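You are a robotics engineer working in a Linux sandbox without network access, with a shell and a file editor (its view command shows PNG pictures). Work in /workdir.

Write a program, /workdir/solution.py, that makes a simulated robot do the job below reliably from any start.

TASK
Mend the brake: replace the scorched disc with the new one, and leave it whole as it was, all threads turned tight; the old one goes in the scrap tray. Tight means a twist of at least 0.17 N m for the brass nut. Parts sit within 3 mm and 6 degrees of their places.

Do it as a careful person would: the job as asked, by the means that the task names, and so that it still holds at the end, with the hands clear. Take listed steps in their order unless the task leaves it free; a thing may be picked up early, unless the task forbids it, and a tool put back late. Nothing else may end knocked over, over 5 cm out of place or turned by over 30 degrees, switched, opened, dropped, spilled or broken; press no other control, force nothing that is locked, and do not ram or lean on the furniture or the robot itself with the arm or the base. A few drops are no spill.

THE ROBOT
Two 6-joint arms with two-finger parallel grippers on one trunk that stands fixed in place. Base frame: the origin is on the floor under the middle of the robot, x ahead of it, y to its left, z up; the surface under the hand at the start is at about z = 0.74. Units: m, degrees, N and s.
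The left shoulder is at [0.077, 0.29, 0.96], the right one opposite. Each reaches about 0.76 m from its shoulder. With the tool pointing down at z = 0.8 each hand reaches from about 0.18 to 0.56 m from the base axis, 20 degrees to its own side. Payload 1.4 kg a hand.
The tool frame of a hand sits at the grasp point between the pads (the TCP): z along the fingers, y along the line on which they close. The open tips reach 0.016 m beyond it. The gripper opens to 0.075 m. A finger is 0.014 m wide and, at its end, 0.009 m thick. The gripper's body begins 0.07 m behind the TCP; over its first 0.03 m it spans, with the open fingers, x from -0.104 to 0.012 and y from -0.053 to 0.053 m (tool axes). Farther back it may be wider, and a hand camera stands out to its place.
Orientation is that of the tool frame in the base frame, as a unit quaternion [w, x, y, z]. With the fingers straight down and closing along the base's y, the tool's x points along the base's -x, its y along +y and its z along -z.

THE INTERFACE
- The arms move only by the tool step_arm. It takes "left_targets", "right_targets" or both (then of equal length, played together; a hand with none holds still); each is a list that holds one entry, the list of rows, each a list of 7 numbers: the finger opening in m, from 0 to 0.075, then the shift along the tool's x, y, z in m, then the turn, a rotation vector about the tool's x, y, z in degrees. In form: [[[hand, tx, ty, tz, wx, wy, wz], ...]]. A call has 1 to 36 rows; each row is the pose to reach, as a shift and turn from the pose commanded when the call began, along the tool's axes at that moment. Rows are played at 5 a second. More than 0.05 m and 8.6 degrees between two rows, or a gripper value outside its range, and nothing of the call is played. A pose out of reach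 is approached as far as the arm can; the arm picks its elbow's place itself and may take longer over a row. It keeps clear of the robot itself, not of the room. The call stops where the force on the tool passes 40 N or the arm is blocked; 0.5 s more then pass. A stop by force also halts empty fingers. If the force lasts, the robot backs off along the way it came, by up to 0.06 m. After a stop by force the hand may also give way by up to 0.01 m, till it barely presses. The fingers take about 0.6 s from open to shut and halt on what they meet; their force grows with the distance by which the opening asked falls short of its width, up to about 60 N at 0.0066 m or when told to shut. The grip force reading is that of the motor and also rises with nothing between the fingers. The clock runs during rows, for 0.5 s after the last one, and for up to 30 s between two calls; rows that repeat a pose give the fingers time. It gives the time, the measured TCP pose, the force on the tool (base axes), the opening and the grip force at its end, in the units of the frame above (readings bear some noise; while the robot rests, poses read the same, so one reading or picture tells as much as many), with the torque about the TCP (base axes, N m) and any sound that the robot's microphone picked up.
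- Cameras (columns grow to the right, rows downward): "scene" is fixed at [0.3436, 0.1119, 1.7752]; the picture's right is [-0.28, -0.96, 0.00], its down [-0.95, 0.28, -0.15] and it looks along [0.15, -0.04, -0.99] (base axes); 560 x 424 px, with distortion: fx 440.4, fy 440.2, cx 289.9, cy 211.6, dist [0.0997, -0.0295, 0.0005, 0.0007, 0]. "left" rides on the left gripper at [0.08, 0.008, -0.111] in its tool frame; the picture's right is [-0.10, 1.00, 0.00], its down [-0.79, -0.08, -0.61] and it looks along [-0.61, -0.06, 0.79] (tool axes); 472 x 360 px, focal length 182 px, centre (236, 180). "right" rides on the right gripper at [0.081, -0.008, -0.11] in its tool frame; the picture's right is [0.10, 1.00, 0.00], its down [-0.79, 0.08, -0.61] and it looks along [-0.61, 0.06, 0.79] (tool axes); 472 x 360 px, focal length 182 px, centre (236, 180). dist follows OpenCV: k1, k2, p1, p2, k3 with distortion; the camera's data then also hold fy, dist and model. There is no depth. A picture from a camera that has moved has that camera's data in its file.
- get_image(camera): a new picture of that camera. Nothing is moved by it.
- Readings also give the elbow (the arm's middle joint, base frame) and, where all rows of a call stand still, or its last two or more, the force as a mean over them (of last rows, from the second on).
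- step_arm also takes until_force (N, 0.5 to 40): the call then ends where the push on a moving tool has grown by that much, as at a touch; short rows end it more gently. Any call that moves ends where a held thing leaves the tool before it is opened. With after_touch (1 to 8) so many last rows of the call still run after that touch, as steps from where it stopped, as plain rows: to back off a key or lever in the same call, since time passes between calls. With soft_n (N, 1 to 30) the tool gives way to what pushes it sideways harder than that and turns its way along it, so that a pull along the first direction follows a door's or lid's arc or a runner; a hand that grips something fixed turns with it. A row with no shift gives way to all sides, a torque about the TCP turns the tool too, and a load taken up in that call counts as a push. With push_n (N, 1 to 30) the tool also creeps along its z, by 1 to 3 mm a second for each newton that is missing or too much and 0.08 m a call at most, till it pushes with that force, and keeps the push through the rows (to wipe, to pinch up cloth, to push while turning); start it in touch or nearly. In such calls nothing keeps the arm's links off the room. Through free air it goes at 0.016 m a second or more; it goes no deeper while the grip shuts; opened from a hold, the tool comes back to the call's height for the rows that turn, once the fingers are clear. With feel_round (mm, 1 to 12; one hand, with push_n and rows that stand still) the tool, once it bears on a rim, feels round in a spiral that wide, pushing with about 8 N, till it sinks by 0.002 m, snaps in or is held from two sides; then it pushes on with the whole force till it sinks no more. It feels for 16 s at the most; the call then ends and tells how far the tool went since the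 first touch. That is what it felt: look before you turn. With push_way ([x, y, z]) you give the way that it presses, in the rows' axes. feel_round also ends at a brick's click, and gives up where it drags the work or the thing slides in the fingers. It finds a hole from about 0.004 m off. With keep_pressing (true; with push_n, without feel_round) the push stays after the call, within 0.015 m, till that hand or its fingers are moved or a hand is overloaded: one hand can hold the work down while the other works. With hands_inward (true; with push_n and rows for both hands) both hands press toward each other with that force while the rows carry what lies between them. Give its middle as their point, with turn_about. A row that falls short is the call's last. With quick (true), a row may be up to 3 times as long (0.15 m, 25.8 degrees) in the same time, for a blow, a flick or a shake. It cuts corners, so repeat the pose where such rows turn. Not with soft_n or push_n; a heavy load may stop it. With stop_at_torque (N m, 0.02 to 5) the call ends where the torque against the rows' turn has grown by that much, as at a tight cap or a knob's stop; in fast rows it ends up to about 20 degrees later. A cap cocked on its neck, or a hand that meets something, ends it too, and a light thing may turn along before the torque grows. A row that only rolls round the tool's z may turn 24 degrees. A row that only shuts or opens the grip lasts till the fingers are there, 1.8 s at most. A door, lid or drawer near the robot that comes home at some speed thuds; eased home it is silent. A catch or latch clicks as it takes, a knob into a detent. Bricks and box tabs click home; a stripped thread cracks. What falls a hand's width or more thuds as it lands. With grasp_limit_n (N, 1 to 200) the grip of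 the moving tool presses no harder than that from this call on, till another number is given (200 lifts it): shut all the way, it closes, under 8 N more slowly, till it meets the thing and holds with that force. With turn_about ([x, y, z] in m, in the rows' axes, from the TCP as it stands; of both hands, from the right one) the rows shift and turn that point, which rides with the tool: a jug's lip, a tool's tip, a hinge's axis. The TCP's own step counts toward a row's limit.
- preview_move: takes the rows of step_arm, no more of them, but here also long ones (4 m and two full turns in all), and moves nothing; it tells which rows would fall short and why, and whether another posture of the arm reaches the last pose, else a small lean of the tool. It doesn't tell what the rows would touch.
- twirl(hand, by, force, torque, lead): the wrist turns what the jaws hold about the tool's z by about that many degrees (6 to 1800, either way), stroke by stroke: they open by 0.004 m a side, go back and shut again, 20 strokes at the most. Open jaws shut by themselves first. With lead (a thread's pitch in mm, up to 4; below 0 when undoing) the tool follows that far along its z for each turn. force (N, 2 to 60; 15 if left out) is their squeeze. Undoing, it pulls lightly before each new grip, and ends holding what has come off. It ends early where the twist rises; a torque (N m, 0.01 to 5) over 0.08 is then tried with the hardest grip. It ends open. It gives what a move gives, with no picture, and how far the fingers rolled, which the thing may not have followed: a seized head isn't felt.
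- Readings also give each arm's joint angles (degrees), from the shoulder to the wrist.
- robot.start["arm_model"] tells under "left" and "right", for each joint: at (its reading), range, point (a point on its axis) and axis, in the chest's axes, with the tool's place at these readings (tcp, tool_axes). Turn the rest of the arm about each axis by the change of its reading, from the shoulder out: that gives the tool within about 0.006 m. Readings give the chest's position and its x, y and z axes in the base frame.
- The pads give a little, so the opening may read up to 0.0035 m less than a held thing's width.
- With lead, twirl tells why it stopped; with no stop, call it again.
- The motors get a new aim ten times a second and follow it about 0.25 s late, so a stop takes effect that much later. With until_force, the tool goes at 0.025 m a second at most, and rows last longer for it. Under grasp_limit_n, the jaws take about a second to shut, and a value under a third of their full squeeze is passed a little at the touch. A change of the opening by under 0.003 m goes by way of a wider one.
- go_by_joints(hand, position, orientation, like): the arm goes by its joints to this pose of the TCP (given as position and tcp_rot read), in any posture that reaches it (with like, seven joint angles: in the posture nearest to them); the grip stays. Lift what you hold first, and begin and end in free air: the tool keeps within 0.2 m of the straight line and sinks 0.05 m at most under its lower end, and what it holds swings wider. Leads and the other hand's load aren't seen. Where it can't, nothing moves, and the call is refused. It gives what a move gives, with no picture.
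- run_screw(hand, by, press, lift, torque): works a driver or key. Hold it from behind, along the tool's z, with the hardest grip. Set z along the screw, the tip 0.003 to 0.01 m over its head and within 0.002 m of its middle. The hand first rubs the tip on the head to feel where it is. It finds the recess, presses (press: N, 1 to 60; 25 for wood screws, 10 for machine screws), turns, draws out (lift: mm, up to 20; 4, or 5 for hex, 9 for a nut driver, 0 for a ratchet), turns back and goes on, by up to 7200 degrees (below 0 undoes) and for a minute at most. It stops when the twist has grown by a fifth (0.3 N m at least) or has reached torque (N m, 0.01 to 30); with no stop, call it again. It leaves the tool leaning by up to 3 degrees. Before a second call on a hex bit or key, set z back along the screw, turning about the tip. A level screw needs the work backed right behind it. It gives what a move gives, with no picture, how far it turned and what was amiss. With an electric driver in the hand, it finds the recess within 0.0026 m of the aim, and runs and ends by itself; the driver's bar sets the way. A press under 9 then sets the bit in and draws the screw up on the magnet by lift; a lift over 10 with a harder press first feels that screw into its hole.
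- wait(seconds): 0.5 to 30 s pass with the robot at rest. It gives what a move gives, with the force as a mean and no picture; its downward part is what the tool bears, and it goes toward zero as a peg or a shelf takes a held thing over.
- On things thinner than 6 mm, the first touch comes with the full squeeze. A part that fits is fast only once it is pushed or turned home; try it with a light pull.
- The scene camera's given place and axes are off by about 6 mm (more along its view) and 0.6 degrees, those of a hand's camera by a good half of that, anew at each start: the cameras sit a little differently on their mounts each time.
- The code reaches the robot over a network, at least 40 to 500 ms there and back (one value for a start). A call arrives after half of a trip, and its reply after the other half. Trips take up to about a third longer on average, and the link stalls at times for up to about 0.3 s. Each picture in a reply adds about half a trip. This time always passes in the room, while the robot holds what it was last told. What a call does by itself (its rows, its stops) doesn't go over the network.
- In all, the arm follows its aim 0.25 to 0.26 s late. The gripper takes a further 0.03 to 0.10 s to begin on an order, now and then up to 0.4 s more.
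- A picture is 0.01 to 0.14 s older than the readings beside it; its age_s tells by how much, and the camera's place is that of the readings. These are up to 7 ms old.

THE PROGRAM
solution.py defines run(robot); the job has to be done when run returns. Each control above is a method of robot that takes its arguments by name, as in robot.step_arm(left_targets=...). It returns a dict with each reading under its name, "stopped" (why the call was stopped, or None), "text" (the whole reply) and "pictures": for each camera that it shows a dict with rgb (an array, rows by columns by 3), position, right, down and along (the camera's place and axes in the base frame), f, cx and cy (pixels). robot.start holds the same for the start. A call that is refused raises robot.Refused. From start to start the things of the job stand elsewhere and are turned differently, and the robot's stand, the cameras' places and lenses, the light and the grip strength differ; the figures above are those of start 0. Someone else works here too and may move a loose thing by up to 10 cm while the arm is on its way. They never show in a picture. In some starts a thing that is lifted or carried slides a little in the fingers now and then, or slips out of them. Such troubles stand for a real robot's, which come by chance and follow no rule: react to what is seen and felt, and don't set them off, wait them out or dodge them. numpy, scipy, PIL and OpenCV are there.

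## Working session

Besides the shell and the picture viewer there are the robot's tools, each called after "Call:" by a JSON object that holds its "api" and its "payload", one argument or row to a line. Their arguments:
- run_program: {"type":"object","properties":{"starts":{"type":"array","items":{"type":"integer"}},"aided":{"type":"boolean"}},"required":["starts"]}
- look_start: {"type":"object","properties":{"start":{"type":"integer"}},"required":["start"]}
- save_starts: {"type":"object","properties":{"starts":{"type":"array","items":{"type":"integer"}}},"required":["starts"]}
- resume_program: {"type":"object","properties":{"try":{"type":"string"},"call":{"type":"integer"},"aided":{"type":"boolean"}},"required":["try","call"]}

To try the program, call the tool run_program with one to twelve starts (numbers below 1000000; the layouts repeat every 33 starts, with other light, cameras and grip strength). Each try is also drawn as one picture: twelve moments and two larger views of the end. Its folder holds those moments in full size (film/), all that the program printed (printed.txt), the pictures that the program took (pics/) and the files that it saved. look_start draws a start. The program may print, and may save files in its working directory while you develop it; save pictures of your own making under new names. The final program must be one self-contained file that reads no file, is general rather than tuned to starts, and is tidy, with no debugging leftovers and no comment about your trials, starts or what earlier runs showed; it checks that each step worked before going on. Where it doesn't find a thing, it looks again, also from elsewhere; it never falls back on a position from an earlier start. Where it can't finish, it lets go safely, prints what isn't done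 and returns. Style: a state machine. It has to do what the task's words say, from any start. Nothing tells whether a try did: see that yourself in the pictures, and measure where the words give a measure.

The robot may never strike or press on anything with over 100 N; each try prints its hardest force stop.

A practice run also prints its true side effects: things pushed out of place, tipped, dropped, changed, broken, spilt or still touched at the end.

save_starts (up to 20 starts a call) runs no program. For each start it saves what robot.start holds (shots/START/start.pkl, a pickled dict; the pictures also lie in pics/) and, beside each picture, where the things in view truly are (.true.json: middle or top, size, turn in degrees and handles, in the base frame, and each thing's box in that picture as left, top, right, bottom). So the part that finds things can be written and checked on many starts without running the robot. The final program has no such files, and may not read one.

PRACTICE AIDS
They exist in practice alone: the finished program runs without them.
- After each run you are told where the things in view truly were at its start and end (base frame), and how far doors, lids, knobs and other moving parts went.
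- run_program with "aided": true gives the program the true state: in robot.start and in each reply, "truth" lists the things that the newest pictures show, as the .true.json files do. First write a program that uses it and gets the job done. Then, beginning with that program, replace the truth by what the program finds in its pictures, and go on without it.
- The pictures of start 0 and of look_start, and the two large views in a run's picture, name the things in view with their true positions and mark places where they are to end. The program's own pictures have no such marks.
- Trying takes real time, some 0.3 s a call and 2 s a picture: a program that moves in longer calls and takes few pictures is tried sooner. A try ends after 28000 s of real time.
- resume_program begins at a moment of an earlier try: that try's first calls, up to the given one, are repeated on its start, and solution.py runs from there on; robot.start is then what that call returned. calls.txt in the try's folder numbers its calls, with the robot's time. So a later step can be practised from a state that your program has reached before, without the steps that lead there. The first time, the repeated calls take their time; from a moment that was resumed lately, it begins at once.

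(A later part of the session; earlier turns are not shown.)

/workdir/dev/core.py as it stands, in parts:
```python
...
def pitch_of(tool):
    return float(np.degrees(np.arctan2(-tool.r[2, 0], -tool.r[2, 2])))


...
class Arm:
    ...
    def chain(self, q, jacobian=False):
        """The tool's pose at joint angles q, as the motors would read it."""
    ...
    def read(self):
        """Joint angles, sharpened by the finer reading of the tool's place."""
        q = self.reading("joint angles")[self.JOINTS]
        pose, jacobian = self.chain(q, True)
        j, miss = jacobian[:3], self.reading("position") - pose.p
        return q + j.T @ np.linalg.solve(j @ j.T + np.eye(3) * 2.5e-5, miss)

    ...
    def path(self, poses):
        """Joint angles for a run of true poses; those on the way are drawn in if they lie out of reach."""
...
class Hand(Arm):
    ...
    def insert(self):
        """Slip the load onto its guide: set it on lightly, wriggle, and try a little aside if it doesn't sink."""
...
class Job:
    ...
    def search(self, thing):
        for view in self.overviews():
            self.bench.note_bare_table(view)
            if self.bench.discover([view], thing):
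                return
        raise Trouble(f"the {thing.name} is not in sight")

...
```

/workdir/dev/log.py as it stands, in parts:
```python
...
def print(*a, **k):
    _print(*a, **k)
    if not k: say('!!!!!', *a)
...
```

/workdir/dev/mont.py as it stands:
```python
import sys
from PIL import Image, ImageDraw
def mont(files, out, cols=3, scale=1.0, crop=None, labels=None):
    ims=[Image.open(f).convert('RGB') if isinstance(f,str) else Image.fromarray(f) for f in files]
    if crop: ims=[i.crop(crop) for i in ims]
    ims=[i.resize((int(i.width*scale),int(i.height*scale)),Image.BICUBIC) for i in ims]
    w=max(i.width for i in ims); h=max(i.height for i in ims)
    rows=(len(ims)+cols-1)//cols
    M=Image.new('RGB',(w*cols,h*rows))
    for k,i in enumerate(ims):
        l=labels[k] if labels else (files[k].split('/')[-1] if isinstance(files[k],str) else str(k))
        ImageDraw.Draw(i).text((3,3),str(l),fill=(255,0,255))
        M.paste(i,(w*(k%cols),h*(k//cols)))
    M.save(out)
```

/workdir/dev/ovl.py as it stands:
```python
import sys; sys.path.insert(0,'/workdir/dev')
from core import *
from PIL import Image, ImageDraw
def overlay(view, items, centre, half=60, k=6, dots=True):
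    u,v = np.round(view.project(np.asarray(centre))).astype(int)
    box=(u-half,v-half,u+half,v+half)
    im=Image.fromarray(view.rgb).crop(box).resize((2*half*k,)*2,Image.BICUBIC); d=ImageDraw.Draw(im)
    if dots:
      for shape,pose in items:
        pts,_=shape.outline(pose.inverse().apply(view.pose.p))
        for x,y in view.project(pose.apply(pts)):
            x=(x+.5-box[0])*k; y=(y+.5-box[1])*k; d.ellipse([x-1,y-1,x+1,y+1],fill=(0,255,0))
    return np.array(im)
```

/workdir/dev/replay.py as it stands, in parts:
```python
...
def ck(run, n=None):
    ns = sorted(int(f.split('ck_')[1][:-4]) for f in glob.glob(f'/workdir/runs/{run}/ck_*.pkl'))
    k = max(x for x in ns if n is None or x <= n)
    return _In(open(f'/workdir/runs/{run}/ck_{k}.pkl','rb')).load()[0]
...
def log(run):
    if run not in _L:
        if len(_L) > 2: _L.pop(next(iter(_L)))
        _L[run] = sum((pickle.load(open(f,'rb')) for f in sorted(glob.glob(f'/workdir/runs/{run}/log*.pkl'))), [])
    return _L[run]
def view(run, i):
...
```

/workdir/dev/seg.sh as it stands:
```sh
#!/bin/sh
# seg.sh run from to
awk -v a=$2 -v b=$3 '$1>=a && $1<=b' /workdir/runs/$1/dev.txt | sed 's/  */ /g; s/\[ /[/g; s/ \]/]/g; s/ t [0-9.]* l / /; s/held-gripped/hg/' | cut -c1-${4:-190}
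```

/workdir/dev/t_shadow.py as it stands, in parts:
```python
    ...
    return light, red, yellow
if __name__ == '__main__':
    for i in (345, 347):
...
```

```bash
cd /workdir; dev/seg.sh 025_start301 425 450 200 | grep -v "stops so far: 1, the hardest at 40 N$"
```

```text
425 stand_round<run_down [525.7 60.3 820.8] y44 [-0.1 -0.9 0.5 -0.1 -0.1 0.] F [-7.1, 5.9, -0.5] Mz -0.07 op 0.0437 0.0 
426 truth D 506 60 774 y90 | N 545 60 802 y91 | N 491 264 753 y-18 | T 516 -119 754 y-113
426 see brake ok q [0.57] 492.0 66.3 741.6 y0.1 t0.2
426 sits nut q 0.78 rise 3.4 tilt 0.0 count 3.3
427 seize<stroke [526.2 60.8 819.4] y44 [0.6 -0.5 -1. 0.3 0.1 -0.1] F [4.0, -3.8, 9.7] Mz 0.0 op 0.0231 21.8 
428 stroke<run_down [532.2 74. 818.5] y-97 [0.7 0.6 -1.5 0.8 0. -0.2] F [-7.8, 1.1, -0.5] Mz 0.03 op 0.0231 21.8 
429 stand_round<run_down [527.1 59.5 821.5] y43 [1.6 -1.8 1.5 -0.1 -0.2 -0.2] F [-6.5, 5.7, -0.5] Mz -0.03 op 0.0443 0.2 
430 truth D 506 60 774 y89 | N 545 60 801 y-49 | B 506 60 767 y-91
430 see brake ok q [0.58] 492.1 66.3 741.4 y0.1 t0.2
430 sits nut q 0.78 rise 3.0 tilt 0.0 count 2.9
431 seize<stroke [526. 61. 821.4] y44 [0.3 -0.3 1.6 0.2 -0.1 0.1] F [2.2, -3.7, 2.7] Mz 0.06 op 0.023 21.3 
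432 stroke<run_down [532. 74. 818.6] y-96 [0.2 0.6 -0.8 0.8 0.1 0.2] F [-9.8, 2.4, -0.6] Mz 0.03 op 0.023 20.2 
433 >> step_arm stops so far: 1, the hardest at 40 N | stopped in row 4 (left hand): the force on the tool passed its limit at 40 N (the readings are from after the stop); the commanded pose is now th
433 !!!!! run_down: the left arm was stopped: stopped in row 4 (left hand): the force on the tool passed its limit at 40 N (the readings are from after the stop); the commanded pose is now the measure
434 withdraw<recover [538.1 74. 851.9] y-94 [2.5 -0.6 8.3 -0.3 -0.7 -0.4] F [-2.7, 1.2, -2.5] Mz 0.03 op 0.0443 0.0 
435 limber<recover [561.8 78.5 886.4] y-95 [-0.7 0.3 -6.3 0.4 0. -1.1] F [-1.7, 0.1, -2.7] Mz 0.07 op 0.0443 0.0 
436 limber<recover [536.7 73.5 847.6] y-94 [-1.4 -0.6 -4.3 -0.3 1. 0.2] F [1.6, 1.4, 1.9] Mz -0.06 op 0.0443 0.0 
436 ===== run_down nut real 1325
437 stand_round<run_down [523.4 62.6 840.2] y39 [-2.2 0.6 -4.7 -0. 0.9 -0.1] F [-5.5, 4.5, -0.1] Mz -0.03 op 0.0443 0.1 
438 truth P 505 60 788 y-91 | N 545 60 801 y172
438 see brake ok q [0.62] 492.3 66.8 741.3 y-0.1 t0.2
438 sits nut q 0.78 rise 2.6 tilt 0.0 count 2.6
439 stand_round<run_down [522. 62.8 813.9] y39 [-3.8 0.5 -5.9 0.1 1. 0.1] F [0.5, -0.6, 0.6] Mz -0.07 op 0.0443 0.0 
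440 see brake ok q [0.59] 492.4 66.1 740.9 y-0.1 t0.2
440 sits nut q 0.78 rise 2.6 tilt 0.0 count 2.6
441 trim<stand_round [528.5 60.3 822.1] y39 [2.6 -1.3 2.6 -0.5 -0.5 0.1] F [-1.5, 1.0, -1.6] Mz 0.01 op 0.0443 0.1 
442 trim<stand_round [523.4 62.5 814.6] y38 [-2.5 0.9 -4.8 0.2 0.6 -0.1] F [-1.4, 1.3, 1.5] Mz -0.01 op 0.0443 0.0 
443 trim<stand_round [528.7 60. 826.7] y39 [2.8 -1.6 7.3 -0.5 -0.6 0.1] F [-3.5, 1.7, -1.2] Mz -0.04 op 0.0443 0.1 
443 !!!!! run_down: the fingers do not come round the nut
444 withdraw<recover [528.9 59.9 843.7] y39 [0.2 -0. -0.4 -0.1 -0.1 0.1] F [-0.4, 1.0, -2.4] Mz -0.06 op 0.0443 0.0 
444 ===== run_down nut real 1335
445 stand_round<run_down [526.7 60.5 844.8] y39 [0.8 -1.1 0.3 -0.2 -0.2 0.1] F [1.9, 0.0, -1.9] Mz 0.02 op 0.0443 0.1 
446 see brake ok q [0.47 0.62 0.62] 493.3 67.1 743.2 y-0.2 t0.4
446 sits nut q 0.79 rise 2.7 tilt 0.0 count 2.6
447 stand_round<run_down [523.8 62.4 817.4] y38 [-2.8 -0.1 -4.4 0.4 0.8 -0.2] F [-2.1, 1.4, 1.6] Mz 0.04 op 0.0443 0.0 
448 see brake ok q [0.6] 492.5 67.1 741.1 y-0.2 t0.3
448 sits nut q 0.77 rise 2.6 tilt 0.0 count 2.6
449 trim<stand_round [523.6 63.1 816.] y38 [-2.4 0.6 -3.5 0.4 0.8 -0.1] F [-1.9, 0.2, -1.1] Mz -0.01 op 0.0443 0.1 
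450 trim<stand_round [523.9 63. 816.2] y38 [-2.1 0.5 -3.3 0.4 0.7 -0.1] F [-2.1, 0.4, -0.8] Mz 0.04 op 0.0443 0.1 
```

```bash
cd /workdir; dev/seg.sh 025_start306 626 633 330; dev/seg.sh 025_start306 652 656 330
```

```text
626 tighten<tighten [463.4 175.9 815.] y-6 [-0.4 -1.3 -2.6 -0.4 -0.1 1.] F [4.7, -1.4, 11.5] Mz 0.26 op 0.0226 53.6 
627 tighten<tighten [463.5 176. 815.2] y-10 [-0.4 -1.5 -2.3 -0.4 -0.1 1.6] F [1.4, -0.4, 7.8] Mz 0.28 op 0.0226 54.4 
628 tighten<tighten [462.2 176.6 815.1] y-15 [-1.8 -1.3 -2.5 -0.4 0.2 1.9] F [-2.4, 0.3, 6.5] Mz 0.31 op 0.0226 54.4 
629 ease<tighten [463.9 176. 816.1] y-15 [1.6 -0.5 1.1 -0.1 -0.4 -0.1] F [-1.7, 1.8, 3.0] Mz 0.09 op 0.0226 54.4 
630 >> step_arm left hand out of reach, approached as far as the arm can: row 1 (row 1: the arm can't take that pose from this posture; short by 0.0 m and 3.0 degrees)
630 grip<leave<tighten [464.5 176.9 817.2] y-15 F [-0.2, 0.3, -0.5] Mz -0.05 op 0.0445 0.0 
631 withdraw<leave [461.5 175.9 845.] y-15 [-3. -1.1 -0.6 -0.8 -2.6 -0.3] F [0.9, 0.3, -1.5] Mz -0.01 op 0.0445 0.1 
631 ===== tighten nut real 2013
632 stand_round<tighten [459.1 242.8 840.1] y28 [-5.8 -0.1 -2.9 0.3 0.2 1.] F [0.1, 0.4, 2.1] Mz -0.07 op 0.0445 0.1 
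633 truth N 544 210 798 y12 | N 486 244 798 y28 | N 485 177 798 y16
633 see brake ok q [0.64] 485.7 210.6 738.8 y-0.6 t0.4
633 sits nut q 0.69 rise 0.0 tilt 0.0 count 0.0
652 tighten<tighten [522.1 208.5 816.2] y5 [-0.7 -1. -2.4 -0.4 -0.1 1.3] F [5.7, -1.0, 12.2] Mz 0.32 op 0.0228 53.5 
653 ease<tighten [522.8 208.5 818.3] y5 [0.7 0. 2.1 0.1 -0.3 -0.1] F [2.2, 0.9, 5.2] Mz 0.1 op 0.0228 53.8 
654 >> step_arm left hand out of reach, approached as far as the arm can: row 1 (row 1: the arm can't take that pose from this posture; short by 0.0 m and 3.0 degrees)
654 grip<leave<tighten [523.3 209.4 819.3] y5 F [0.5, 0.6, -1.1] Mz 0.0 op 0.0434 0.1 
655 withdraw<leave [518.4 209.8 844.] y5 [-4.9 0.4 -1.6 -0.3 -2.1 -0.1] F [0.7, 0.8, -1.8] Mz -0.01 op 0.0434 0.0 
655 ===== inspect brake real 2076
656 inspect<attempt [480.2 209.9 862.9] y-11 [-2.5 -1.4 -4.9 0.5 -0.5 1.] F [5.8, -1.0, -0.2] Mz 0.04 op 0.0746 0.1 
```

```bash
cd /workdir; cat > dev/t_oor.py <<'E'
import sys; sys.path.insert(0,'/workdir/dev')
from replay import *
for run, ii in (('025_start306', (624,625,626,627,628,629,630,631,652,653,654,655)), ('025_start301', (428,431,432,433,434))):
  L = log(run); h = ck(run).left
  for i in ii:
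    n,kw,o = L[i]
    if 'left_targets' in kw:
        q = np.array(o['left_joint angles']); T = h.chain(q[h.JOINTS])
        print(i, o['clock'], len(kw['left_targets'][0]), np.round(kw['left_targets'][0][-1],3), {k:v for k,v in kw.items() if k!='left_targets'}, o['left_position'], q, 'pitch %.0f'%pitch_of(T))
print(np.round(L[433][1]['left_targets'][0][:6],4))
print(log('025_start306')[630][2]['text'][300:900])
E
export OMP_NUM_THREADS=1; python3 dev/t_oor.py; grep -c "can't take" runs/0{18,25}*/dev.txt | grep -v ":0"
```

```text
624 1528.9 5 [ 0.    -0.001  0.003  0.     2.108  0.524  3.989] {} [0.4832, 0.1719, 0.8184] [16.4 39.   0.  89.  36.1 94.  19.8] pitch 16
625 1530.8 6 [ 0.     0.013 -0.004  0.016  0.437  2.613  5.989] {} [0.4823, 0.1687, 0.8165] [16.8 39.8  0.  88.1 36.7 92.8 15.1] pitch 16
626 1532.8 6 [ 0.    -0.01  -0.002 -0.017  1.63  -2.674  4.791] {} [0.4828, 0.169, 0.8184] [16.9 39.4  0.  88.3 36.4 92.  10.6] pitch 16
627 1534.7 6 [ 0.    -0.011 -0.001 -0.005  1.267 -1.59   4.783] {} [0.4829, 0.1692, 0.8187] [17.  39.4  0.  88.3 36.3 91.1  6.4] pitch 16
628 1536.6 6 [ 0.     0.006  0.    -0.001  1.064  1.365  4.926] {} [0.4815, 0.1697, 0.8185] [17.  39.4  0.  88.3 36.5 90.   1.8] pitch 16
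629 1538.0 3 [ 0.    -0.022 -0.001 -0.012  0.024 -4.929 -1.896] {} [0.4832, 0.1691, 0.8196] [17.  39.3  0.  88.2 36.3 90.   1.7] pitch 16
630 1539.5 1 [ 0.044  0.     0.     0.    -0.     0.    -0.   ] {} [0.484, 0.17, 0.8207] [16.9 39.2  0.  88.2 36.4 90.1  1.8] pitch 16
631 1541.5 6 [ 0.044 -0.027 -0.001 -0.05   0.093 -4.25   0.039] {} [0.481, 0.169, 0.8497] [17.2 34.   0.  90.1 36.9 90.1  1.8] pitch 19
652 1577.5 6 [ 0.     0.    -0.    -0.     1.091  0.015  4.901] {} [0.5412, 0.2038, 0.8192] [11.  50.4  0.  68.6 45.4 93.  15.6] pitch 16
653 1578.8 3 [ 0.    -0.027 -0.007 -0.023  1.422 -5.549 -1.617] {} [0.542, 0.2037, 0.8212] [11.  50.1  0.  68.6 45.4 93.1 15.5] pitch 16
654 1580.3 1 [ 0.044  0.     0.     0.    -0.     0.    -0.   ] {} [0.5424, 0.2047, 0.8224] [10.9 50.   0.  68.6 45.4 93.2 15.6] pitch 16
655 1582.3 6 [ 0.044 -0.027 -0.005 -0.053  1.172 -4.359 -0.207] {} [0.5379, 0.205, 0.8478] [11.  45.   0.  71.8 45.1 93.3 15.6] pitch 18
428 969.2 24 [  0.     -0.031  -0.011  -0.02   74.702  -0.951 118.611] {'stop_at_torque': 0.1} [0.5426, 0.0652, 0.8268] [ 20.2  60.8   0.   49.2  58.1  58.1 -67.8] pitch 34
431 977.5 3 [ 0.    -0.003  0.012  0.003 -1.293  1.312  1.212] {'grasp_limit_n': 25} [0.5423, 0.0458, 0.8276] [ 32.5  60.2   0.   49.8  57.7 119.5  79.9] pitch 31
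432 982.8 24 [  0.     -0.015   0.002   0.004  73.564   4.738 118.68 ] {'stop_at_torque': 0.1} [0.5423, 0.0654, 0.827] [ 20.3  60.6   0.   49.5  57.8  58.2 -67.3] pitch 34
433 984.3 25 [   0.044   -0.018   -0.002    0.015  -74.45    -7.407 -118.543] {} [0.5445, 0.0631, 0.824] [ 20.3  60.2   0.   51.1  55.   58.3 -64.4] pitch 34
434 986.1 6 [ 0.044 -0.027  0.003 -0.037 -1.302 -0.624  0.892] {} [0.5471, 0.0626, 0.8607] [ 20.3  59.4   0.   44.4  62.   58.2 -64.9] pitch 35
[[  0.044    0.       0.       0.       0.       0.      -0.    ]
 [  0.044   -0.0122   0.0099  -0.008   -5.5385  -0.4688  -4.4809]
 [  0.044   -0.0259   0.0186  -0.017  -11.0758  -1.8983  -9.1311]
 [  0.044   -0.0269   0.0153  -0.0197 -14.3689  -2.3979 -15.3366]
 [  0.044   -0.0284   0.0132  -0.0221 -17.8813  -3.0227 -21.3927]
 [  0.044   -0.0287   0.0107  -0.0229 -21.3258  -3.5765 -27.5035]]
8]
left_elbow: [0.2397, 0.2473, 1.1643]
left hand out of reach, approached as far as the arm can: row 1 (row 1: the arm can't take that pose from this posture; short by 0.0 m and 3.0 degrees)
right_position: [0.2247, -0.4212, 0.979]
right_tcp_rot: [0.003, 0.301, 0.954, -0.005]
right_wrist_force: [0.6, 0.5, -0.4]
right_mean force: [-0.01, 0.4, 0.05]
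right_moment: [-0.03, 0.03, 0.02]
right_opening: 0.075
right_finger_force: 0.0
right_joint angles: [-35.8, -5.6, 0.0, 110.1, 75.0, 90.5, -0.8]
right_elbow: [0.0538, -0.2977, 1.2196]
left joints allow a turn about the tool's z of: [120.0, -120.0]
che
runs/025_start306/dev.txt:2
```

```bash
cd /workdir; grep "=====" runs/025_start304/dev.txt | awk '{printf "%s:%s ", $1, $3}'; echo; dev/seg.sh 025_start304 505 520 170 | grep -v " load "; echo ...; dev/seg.sh 025_start304 560 600 170 | grep -v "see brake"
```

```text
-1:calibrate 17:map 25:unscrew 90:unscrew 155:unscrew 254:take_off 274:take_off 292:scrap 311:scrap 348:fit 374:fit 405:fit 430:start 449:run_down 517:start 520:hunt 536:stand_up 558:start 645:put_away 654:start 736:run_down 739:hunt 755:stand_up 780:hunt 788:stand_up 809:start 898:put_away 906:start 950:run_down 996:start 1022:run_down 1066:tighten 1079:tighten 1092:tighten 1106:inspect 1108:finish 
505 truth N 545 110 799 y-71
505 see brake ok q [0.61] 523.1 103.7 740.5 y-2.4 t0.6
505 sits nut q 0.77 rise 1.0 tilt 0.0 count 1.0
506 seize<stroke [555.9 96.7 817.7] y44 [-0.8 0.5 -0.7 -0. 0.5 0.2] F [-5.8, 4.6, 12.4] Mz 0.01 op 0.0226 30.3 
507 stroke<run_down [562.5 107.6 817.6] y-86 [0.7 -1.5 -0.5 -1.2 0.2 0.3] F [-6.2, 0.8, -0.5] Mz 0.06 op 0.0225 30.3 
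508 stand_round<run_down [555.3 96. 817.6] y43 [-1.4 -0.1 -0.8 -0.1 -0. -0.1] F [-6.7, 5.9, -1.3] Mz -0.05 op 0.0442 0.2 
509 truth N 545 109 799 y161 | N 472 238 753 y-51
509 see brake ok q [0.61] 523.2 103.6 740.5 y-2.0 t0.6
509 sits nut q 0.77 rise 0.6 tilt 0.0 count 0.6
510 seize<stroke [553.9 95.7 816.2] y43 [-2.9 -0.6 -2.2 -0.3 0.3 0.] F [-5.7, 2.5, 12.2] Mz 0.08 op 0.0227 31.8 
511 stroke<run_down [561.6 110.1 816.2] y-86 [-0.4 0.7 -1.8 -0.7 0.4 0.3] F [-3.3, 0.1, 0.6] Mz 0.03 op 0.0227 30.3 
512 stand_round<run_down [556.6 97.9 818.3] y44 [-0.2 1.6 -0.1 0.1 0.1 0.3] F [-6.7, 4.7, 0.4] Mz -0.06 op 0.0446 0.0 
513 truth N 545 109 799 y32 | O 529 -163 748 y-87
513 see brake ok q [0.59] 523.2 103.7 740.6 y-2.2 t0.7
513 sits nut q 0.74 rise 0.2 tilt 0.0 count 0.3
514 seize<stroke [555.5 96.6 817.] y44 [-1.3 0.4 -1.6 -0.3 0.3 -0.1] F [-5.8, 3.3, 12.0] Mz 0.02 op 0.0225 31.7 
515 >> step_arm stopped in row 27 (left hand): the torque grew by the amount asked; the commanded pose is now the measured one
515 stroke<run_down [559.1 106.7 816.3] y-78 [-2.8 -2.6 -1.9 -1.1 -0.1 8.5] F [6.0, 0.2, 2.3] Mz -0.24 op 0.0225 31.3 
516 grip<leave<run_down [558.8 108. 815.] y-76 F [2.7, 0.0, 0.1] Mz -0.06 op 0.0437 0.1 
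517 withdraw<leave [556.4 109.3 841.] y-75 [-2.4 1.3 -1.9 0.1 0.5 1.5] F [-0.4, 1.0, -2.0] Mz -0.05 op 0.0437 0.1 
517 ===== start nut real 1771
518 take<fetch [460.2 285. 798.4] y1 [-13. 0.5 -1.7 1.1 1.9 3.] F [0.7, -0.3, 0.6] Mz -0.04 op 0.0437 0.0 
519 truth N 545 109 798 y-89 | B 506 110 767 y-91
519 see nut FAILED q [0.02 0.02 0.02 0.04 0.04 0.25 0.25] 476.5 284.3 739.5 y-81.7 t0.2
519 !!!!! start: the nut is not where it was
520 withdraw<recover [457.3 285.4 850.1] y1 [-2.9 0.4 4.4 0. 0.2 0.] F [-0.5, -1.2, -1.7] Mz -0.04 op 0.0437 0.0 
520 ===== hunt nut real 1776
...
560 see nut ok q [0.81] 424.7 276.4 738.8 y-187.9 t0.2
561 take<fetch [420.7 276. 781.7] y-4 [-0.6 -0.7 0.3 0.1 -0.1 -0.1] F [-1.0, -0.6, 1.8] Mz 0.03 op 0.0437 0.1 
562 see nut ok q [0.8] 424.7 277.0 738.9 y-187.9 t0.2
563 take<fetch [421.7 276.2 770.] y-4 [0.4 -1. 0.5 -0.1 -0.1 -0.] F [0.0, -0.6, 2.0] Mz 0.03 op 0.0437 0.0 
564 see nut ok q [0.79] 424.4 276.5 738.7 y-187.9 t0.2
565 grip<take<fetch [421.2 276.8 769.4] y-4 F [1.1, -0.3, 2.7] Mz 0.03 op 0.0226 31.2 
566 take<fetch [420.7 277.3 782.2] y-4 [-0.5 0.4 0.8 0. 0.3 0.1] F [-1.3, -1.3, -2.5] Mz -0.01 op 0.0226 31.0 
567 withdraw<take [419.9 277.2 856.7] y-4 [-0.8 -0.1 1. 0. 0.2 -0.] F [-1.1, -0.4, -2.0] Mz 0.01 op 0.0226 31.0 
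568 truth N 405 283 839 y-105 t1
568 load nut q [0.76 0.75] 423.0 276.9 825.9 y-187.9 t0.3 hg [0.2 -0. -0.1 0.1 -0.3 -0.]
569 approach_seat<start [502.5 133.9 842.2] y70 [-1.4 -0.4 -2.7 0.4 0. -0.2] F [-0.4, 0.9, 0.8] Mz -0.02 op 0.0226 30.9 rise 25.3
570 truth N 487 143 825 y-31 t1 | T 528 -162 754 y162
570 load nut q [0.77 0.78] 503.7 137.0 811.5 y-114.3 t0.3 hg [0. 0.1 -0. 0.2 -0.2 -0.]
571 trim<approach_seat [500.9 136.6 840.8] y70 [-2. 0.8 -2.3 0.3 0.6 0.] F [-5.9, 2.7, -1.2] Mz 0.02 op 0.0226 31.0 rise 25.7
572 trim<approach_seat [501. 137. 841.3] y70 [-1.9 1.2 -1.9 0.2 0.5 -0.3] F [3.4, -1.4, -1.3] Mz 0.05 op 0.0226 30.8 rise 26.1
573 aim_at_seat<start [502.4 135.6 825.] y70 [-0.6 -0.3 -1.6 0.1 0.3 0.] F [-0.4, 0.2, 0.3] Mz -0.03 op 0.0226 31.0 rise 9.9
574 truth D 506 110 774 y30 | N 487 145 808 y-31 t1
574 load nut q [0.74 0.75] 503.2 138.7 794.3 y-114.1 t0.4 hg [-0.1 0.2 -0. 0.3 -0.1 -0.]
575 start<start [502.4 135. 821.5] y70 [-0.3 -0.2 0.5 -0. 0.1 0.2] F [5.2, -1.7, 1.4] Mz 0.02 op 0.0226 31.3 rise 6.5
576 start<start [505. 140. 820.7] y-120 [-0.2 -1. -0.3 -0.2 0.2 0.1] F [-5.1, 1.8, 0.7] Mz 0.05 op 0.0226 31.1 rise 5.7
577 truth N 487 144 804 y139
577 sits nut q 0.71 rise 6.9 tilt 0.0 count 1.0
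578 start<start [502.7 134.8 821.4] y80 [-0.6 -0.3 0.4 0. 0.2 -0.4] F [-7.9, 2.2, -0.4] Mz -0.05 op 0.0226 30.6 rise 6.5
579 start<start [503. 135.5 836.] y80 [-0.3 1. 1. 0. 0.1 0.2] F [-0.4, 1.2, -2.2] Mz -0.04 op 0.0226 30.9 rise 21.0
580 approach_seat<start [500.7 136.5 842.5] y70 [-2.2 1.8 -0.4 0.3 0.1 -0.] F [-0.2, 0.7, 0.7] Mz 0.02 op 0.0226 30.8 rise 27.6
581 truth P 506 111 788 y-91 | N 486 146 826 y-32 | N 472 238 753 y-51
581 load nut q [0.73 0.77] 501.7 139.9 811.9 y-114.1 t0.4 hg [0. 0.4 0. 0.4 -0.3 -0.]
582 trim<approach_seat [501.1 138. 842.4] y70 [-1.5 2.5 -0.7 0.3 0.3 -0.2] F [-6.2, 2.6, -1.0] Mz 0.05 op 0.0226 30.8 rise 27.3
583 trim<approach_seat [500.6 137.5 842.6] y70 [-1.9 2.1 -0.5 0.2 0.3 0.] F [-3.6, 1.7, -1.1] Mz -0.02 op 0.0226 30.9 rise 27.5
584 aim_at_seat<start [502. 139.7 824.6] y70 [-1.4 1.8 -2. 0.2 0.4 0.1] F [-1.6, 0.2, 0.8] Mz 0.04 op 0.0226 30.8 rise 9.5
585 truth N 545 109 798 y-89 | N 487 149 808 y-32 t1 | O 529 -163 748 y-87
585 load nut q [0.69 0.74] 502.7 142.9 794.0 y-114.0 t0.5 hg [-0. 0.3 0.1 0.4 -0.2 -0.]
586 trim<aim_at_seat [507.5 134.3 829.6] y70 [3.7 -3.3 3.1 -0.3 -0.7 0.] F [-1.2, 0.5, -2.8] Mz -0.02 op 0.0226 31.2 rise 14.6
587 trim<aim_at_seat [504.9 136.1 827.1] y70 [1.1 -1.5 0.7 -0. -0.4 0.1] F [5.6, -3.2, -1.6] Mz 0.03 op 0.0226 31.1 rise 12.2
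588 trim<aim_at_seat [504.8 136.1 826.8] y70 [1. -1.5 0.3 -0.1 -0.2 0.1] F [-2.9, 0.4, -0.2] Mz 0.03 op 0.0226 31.6 rise 11.8
589 start<start [504.5 137. 822.7] y70 [0.6 -0.6 1.7 -0.3 0.2 0.] F [-1.0, 0.1, 7.4] Mz 0.06 op 0.0226 31.0 rise 7.6
590 start<start [504.7 139.9 821.1] y-120 [0.5 0.8 0.1 0.1 -0.1 0.1] F [-6.4, 3.5, -1.2] Mz 0.05 op 0.0226 31.5 rise 6.1
591 truth N 545 110 798 y-89 | N 487 144 804 y138 | B 506 110 767 y-91
591 sits nut q 0.69 rise 7.3 tilt 0.0 count 1.0
592 start<start [502.8 136.1 821.2] y80 [-1.2 -1.5 0.2 -0.5 0.3 -0.3] F [-7.0, 3.0, -1.7] Mz -0.03 op 0.0226 31.3 rise 6.3
593 start<start [502.7 135.8 836.] y80 [-0.5 1.5 1.1 0.2 -0.1 0.1] F [0.7, 0.0, -3.1] Mz 0.01 op 0.0226 30.6 rise 21.1
594 approach_seat<start [501.9 135.1 841.2] y70 [-0.9 0.6 -1.7 0.3 0.1 -0.] F [-0.1, 0.2, 1.3] Mz 0.03 op 0.0226 31.0 rise 26.3
595 truth N 487 144 824 y-32 t1
595 load nut q [0.7 0.79] 503.3 138.5 810.8 y-114.1 t2.2 hg [0. 0. 0. -0. 0. 0.]
596 trim<approach_seat [503. 137.7 841.5] y70 [-0. 1.2 -1.3 0.2 0.2 0.1] F [-8.2, 2.0, -1.8] Mz 0.03 op 0.0226 30.5 rise 26.7
597 aim_at_seat<start [502.6 134. 827.6] y70 [0.4 -0.3 1.3 0. -0. -0.2] F [0.8, -0.5, 1.2] Mz -0.08 op 0.0226 31.2 rise 12.8
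598 truth N 487 143 811 y-33 t2
598 load nut q [0.76 0.76] 503.4 136.6 797.1 y-114.3 t0.2 hg [0.1 0.1 -0. 0.1 -0.1 -0.]
599 start<start [502.1 134.6 821.] y70 [0. 1.2 0.1 0.4 0.2 0.] F [-1.1, 1.1, 5.9] Mz 0.0 op 0.0226 31.1 rise 6.1
600 start<start [505.1 140. 820.6] y-120 [-0.9 -2.8 -0.3 -0.8 0.5 0.1] F [-5.6, 1.0, -0.6] Mz 0.06 op 0.0226 31.5 rise 5.7
```

```bash
cd /workdir; cat > dev/t_st.py <<'E'
import sys, re, glob
for f in sorted(glob.glob('/workdir/runs/%s*/dev.txt' % sys.argv[1])):
    L = open(f).read().split('\n'); out = []
    for i, l in enumerate(L):
        if 'start<start' in l and i + 3 < len(L):
            nxt = L[i+1:i+5]
            s = next((x for x in nxt if ' sits nut' in x), None)
            if s and not any('start<start' in x for x in nxt[:nxt.index(s)]):
                t = next((x for x in nxt if 'truth' in x), ''); b = next((x for x in nxt if 'see brake' in x), '')
                z = [m for m in re.findall(r'N \d+ -?\d+ (\d+)', t) if int(m) > 799]
                out.append('%s:[y%s lr %s q%s sr %s z%s bz %s]' % (l.split()[0], re.search(r' y(-?\d+)', l)[1], l.split('rise')[-1].strip(), s.split()[4], s.split()[6], ','.join(z), ' '.join(b.split()[-3:][::2])))
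    print(f.split('/')[-2], ' '.join(out))
E
python3 dev/t_st.py 025
```

```text
025_start300 485:[y-91 lr 4.8 q0.83 sr 5.7 z804 bz 740.5 t0.5] 653:[y-125 lr 8.8 q0.63 sr 7.0 z806 bz 739.0 t0.7] 739:[y-107 lr 6.1 q0.75 sr 5.9 z804 bz 740.2 t0.3]
025_start301 389:[y-96 lr 4.6 q0.89 sr 5.7 z804 bz 740.1 t0.3] 506:[y-126 lr 5.7 q0.79 sr 5.4 z804 bz 739.2 t0.5] 578:[y-133 lr 6.8 q0.80 sr 5.5 z804 bz 741.1 t0.3]
025_start302 
025_start303 447:[y-92 lr 5.0 q0.85 sr 5.7 z804 bz 741.2 t0.5] 535:[y-120 lr 5.9 q0.71 sr 7.0 z804 bz 739.5 t0.8] 547:[y-120 lr 8.3 q0.39 sr 10.4 z805 bz 740.1 t0.7] 559:[y-120 lr 6.1 q0.78 sr 6.8 z804 bz 739.4 t0.7] 571:[y-120 lr 8.3 q0.27 sr 6.2 z806 bz 739.4 t0.7] 583:[y-120 lr 5.2 q0.81 sr 6.6 z bz 739.6 t0.9] 687:[y-128 lr 6.3 q0.84 sr 5.7 z804 bz 741.2 t0.3]
025_start304 447:[y-87 lr 5.3 q0.82 sr 5.7 z804 bz 740.4 t0.8] 576:[y-120 lr 5.7 q0.71 sr 6.9 z804 bz 739.1 t0.9] 590:[y-120 lr 6.1 q0.69 sr 7.3 z804 bz 739.3 t1.0] 600:[y-120 lr 5.7 q0.66 sr 7.0 z bz 739.1 t1.1] 613:[y-120 lr 8.4 q0.28 sr 5.8 z806 bz 739.2 t0.8] 626:[y-120 lr 5.3 q0.72 sr 6.9 z804 bz 739.0 t0.8] 637:[y-120 lr 5.4 q0.71 sr 7.0 z bz 739.1 t0.9] 673:[y-120 lr 6.1 q0.71 sr 6.9 z804 bz 739.2 t0.9] 685:[y-120 lr 7.4 q0.68 sr 7.6 z804 bz 739.3 t0.9] 699:[y-120 lr 5.5 q0.72 sr 6.9 z804 bz 739.0 t0.9] 711:[y-120 lr 8.0 q0.23 sr 6.7 z806 bz 738.9 t0.9] 722:[y-120 lr 5.5 q0.73 sr 6.9 z bz 739.2 t0.9] 734:[y-120 lr 8.1 q0.56 sr 5.7 z806 bz 739.2 t1.0] 825:[y-120 lr 6.7 q0.67 sr 6.9 z804 bz 739.3 t0.9] 837:[y-120 lr 8.9 q0.60 sr 8.7 z806 bz 739.4 t1.0] 851:[y-120 lr 5.6 q0.68 sr 6.9 z804 bz 739.2 t0.7] 864:[y-120 lr 7.9 q0.24 sr 12.0 z806 bz 739.3 t0.8] 877:[y-120 lr 5.3 q0.76 sr 7.1 z804 bz 738.9 t0.9] 891:[y-120 lr 6.5 q0.75 sr 7.5 z804 bz 739.0 t0.9] 923:[y-120 lr 6.0 q0.70 sr 6.8 z bz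 739.1 t0.9] 937:[y-120 lr 8.4 q0.53 sr 12.5 z806 bz 739.1 t0.8] 948:[y-120 lr 6.6 q0.53 sr 6.7 z805 bz 739.0 t0.8] 1020:[y-128 lr 5.9 q0.76 sr 5.8 z804 bz 739.8 t0.5]
025_start305 507:[y-81 lr 5.5 q0.85 sr 5.6 z804 bz 740.2 t0.6] 620:[y-125 lr 6.4 q0.71 sr 6.5 z804 bz 739.4 t0.7] 688:[y-102 lr 5.7 q0.87 sr 5.8 z804 bz 740.1 t0.4]
025_start306 400:[y-111 lr 4.5 q0.70 sr 5.3 z804 bz 741.5 t0.7] 476:[y-107 lr 5.8 q0.64 sr 6.3 z804 bz 739.2 t0.8] 573:[y-117 lr 5.4 q0.76 sr 5.8 z804 bz 740.1 t0.5]
025_start307 368:[y-118 lr 5.5 q0.65 sr 5.0 z804 bz 741.1 t0.3] 437:[y-115 lr 5.3 q0.67 sr 6.1 z804 bz 739.7 t0.3] 506:[y-125 lr 5.8 q0.73 sr 5.7 z804 bz 740.9 t0.2]
025_start308 414:[y-97 lr 5.5 q0.64 sr 5.3 z804 bz 741.1 t0.5] 495:[y-120 lr 6.1 q0.72 sr 6.3 z804 bz 738.9 t0.5] 563:[y-128 lr 6.4 q0.72 sr 5.6 z804 bz 740.5 t0.6]
025_start309 410:[y-120 lr 5.1 q0.72 sr 5.1 z804 bz 740.9 t0.3] 473:[y-118 lr 5.8 q0.75 sr 6.6 z804 bz 739.6 t0.2] 546:[y-127 lr 6.3 q0.81 sr 5.9 z804 bz 741.0 t0.1]
```

```bash
cd /workdir; cat dev/ovl.py dev/mont.py; cat > dev/t_st2.py <<'E'
import sys; sys.path.insert(0,'/workdir/dev')
from replay import *
import re, glob
def cases(pre):
    for f in sorted(glob.glob('/workdir/runs/%s*/dev.txt' % pre)):
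        L = open(f).read().split('\n'); run = f.split('/')[-2]
        for i, l in enumerate(L):
            if 'start<start' in l:
                nxt = L[i+1:i+5]
                s = next((x for x in nxt if ' sits nut' in x), None)
                if s and not any('start<start' in x for x in nxt[:nxt.index(s)]):
                    prev = next(x for x in L[i::-1] if 'see brake ok' in x).split()[-5:]
                    yield run, int(s.split()[0]), float(l.split('rise')[-1]), float(s.split()[4]), float(s.split()[6]), prev
if __name__ == '__main__':
    ims = []
    for run, i in (('025_start304', 577), ('025_start304', 735), ('025_start304', 448), ('025_start304', 1021)):
        v = view(run, i); ims.append(cv2.resize(v.rgb[60:330, 90:380], None, fx=2.2, fy=2.2, interpolation=cv2.INTER_CUBIC))
    cv2.imwrite('/workdir/dev/o.png', np.vstack([np.hstack(ims[:2]), np.hstack(ims[2:])])[..., ::-1])
E
export OMP_NUM_THREADS=1; python3 dev/t_st2.py
```

```text
import sys; sys.path.insert(0,'/workdir/dev')
from core import *
from PIL import Image, ImageDraw
def overlay(view, items, centre, half=60, k=6, dots=True):
    u,v = np.round(view.project(np.asarray(centre))).astype(int)
    box=(u-half,v-half,u+half,v+half)
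    im=Image.fromarray(view.rgb).crop(box).resize((2*half*k,)*2,Image.BICUBIC); d=ImageDraw.Draw(im)
    if dots:
      for shape,pose in items:
        pts,_=shape.outline(pose.inverse().apply(view.pose.p))
        for x,y in view.project(pose.apply(pts)):
            x=(x+.5-box[0])*k; y=(y+.5-box[1])*k; d.ellipse([x-1,y-1,x+1,y+1],fill=(0,255,0))
    return np.array(im)
import sys
from PIL import Image, ImageDraw
def mont(files, out, cols=3, scale=1.0, crop=None, labels=None):
    ims=[Image.open(f).convert('RGB') if isinstance(f,str) else Image.fromarray(f) for f in files]
    if crop: ims=[i.crop(crop) for i in ims]
    ims=[i.resize((int(i.width*scale),int(i.height*scale)),Image.BICUBIC) for i in ims]
    w=max(i.width for i in ims); h=max(i.height for i in ims)
    rows=(len(ims)+cols-1)//cols
    M=Image.new('RGB',(w*cols,h*rows))
    for k,i in enumerate(ims):
        l=labels[k] if labels else (files[k].split('/')[-1] if isinstance(files[k],str) else str(k))
        ImageDraw.Draw(i).text((3,3),str(l),fill=(255,0,255))
        M.paste(i,(w*(k%cols),h*(k//cols)))
    M.save(out)
```

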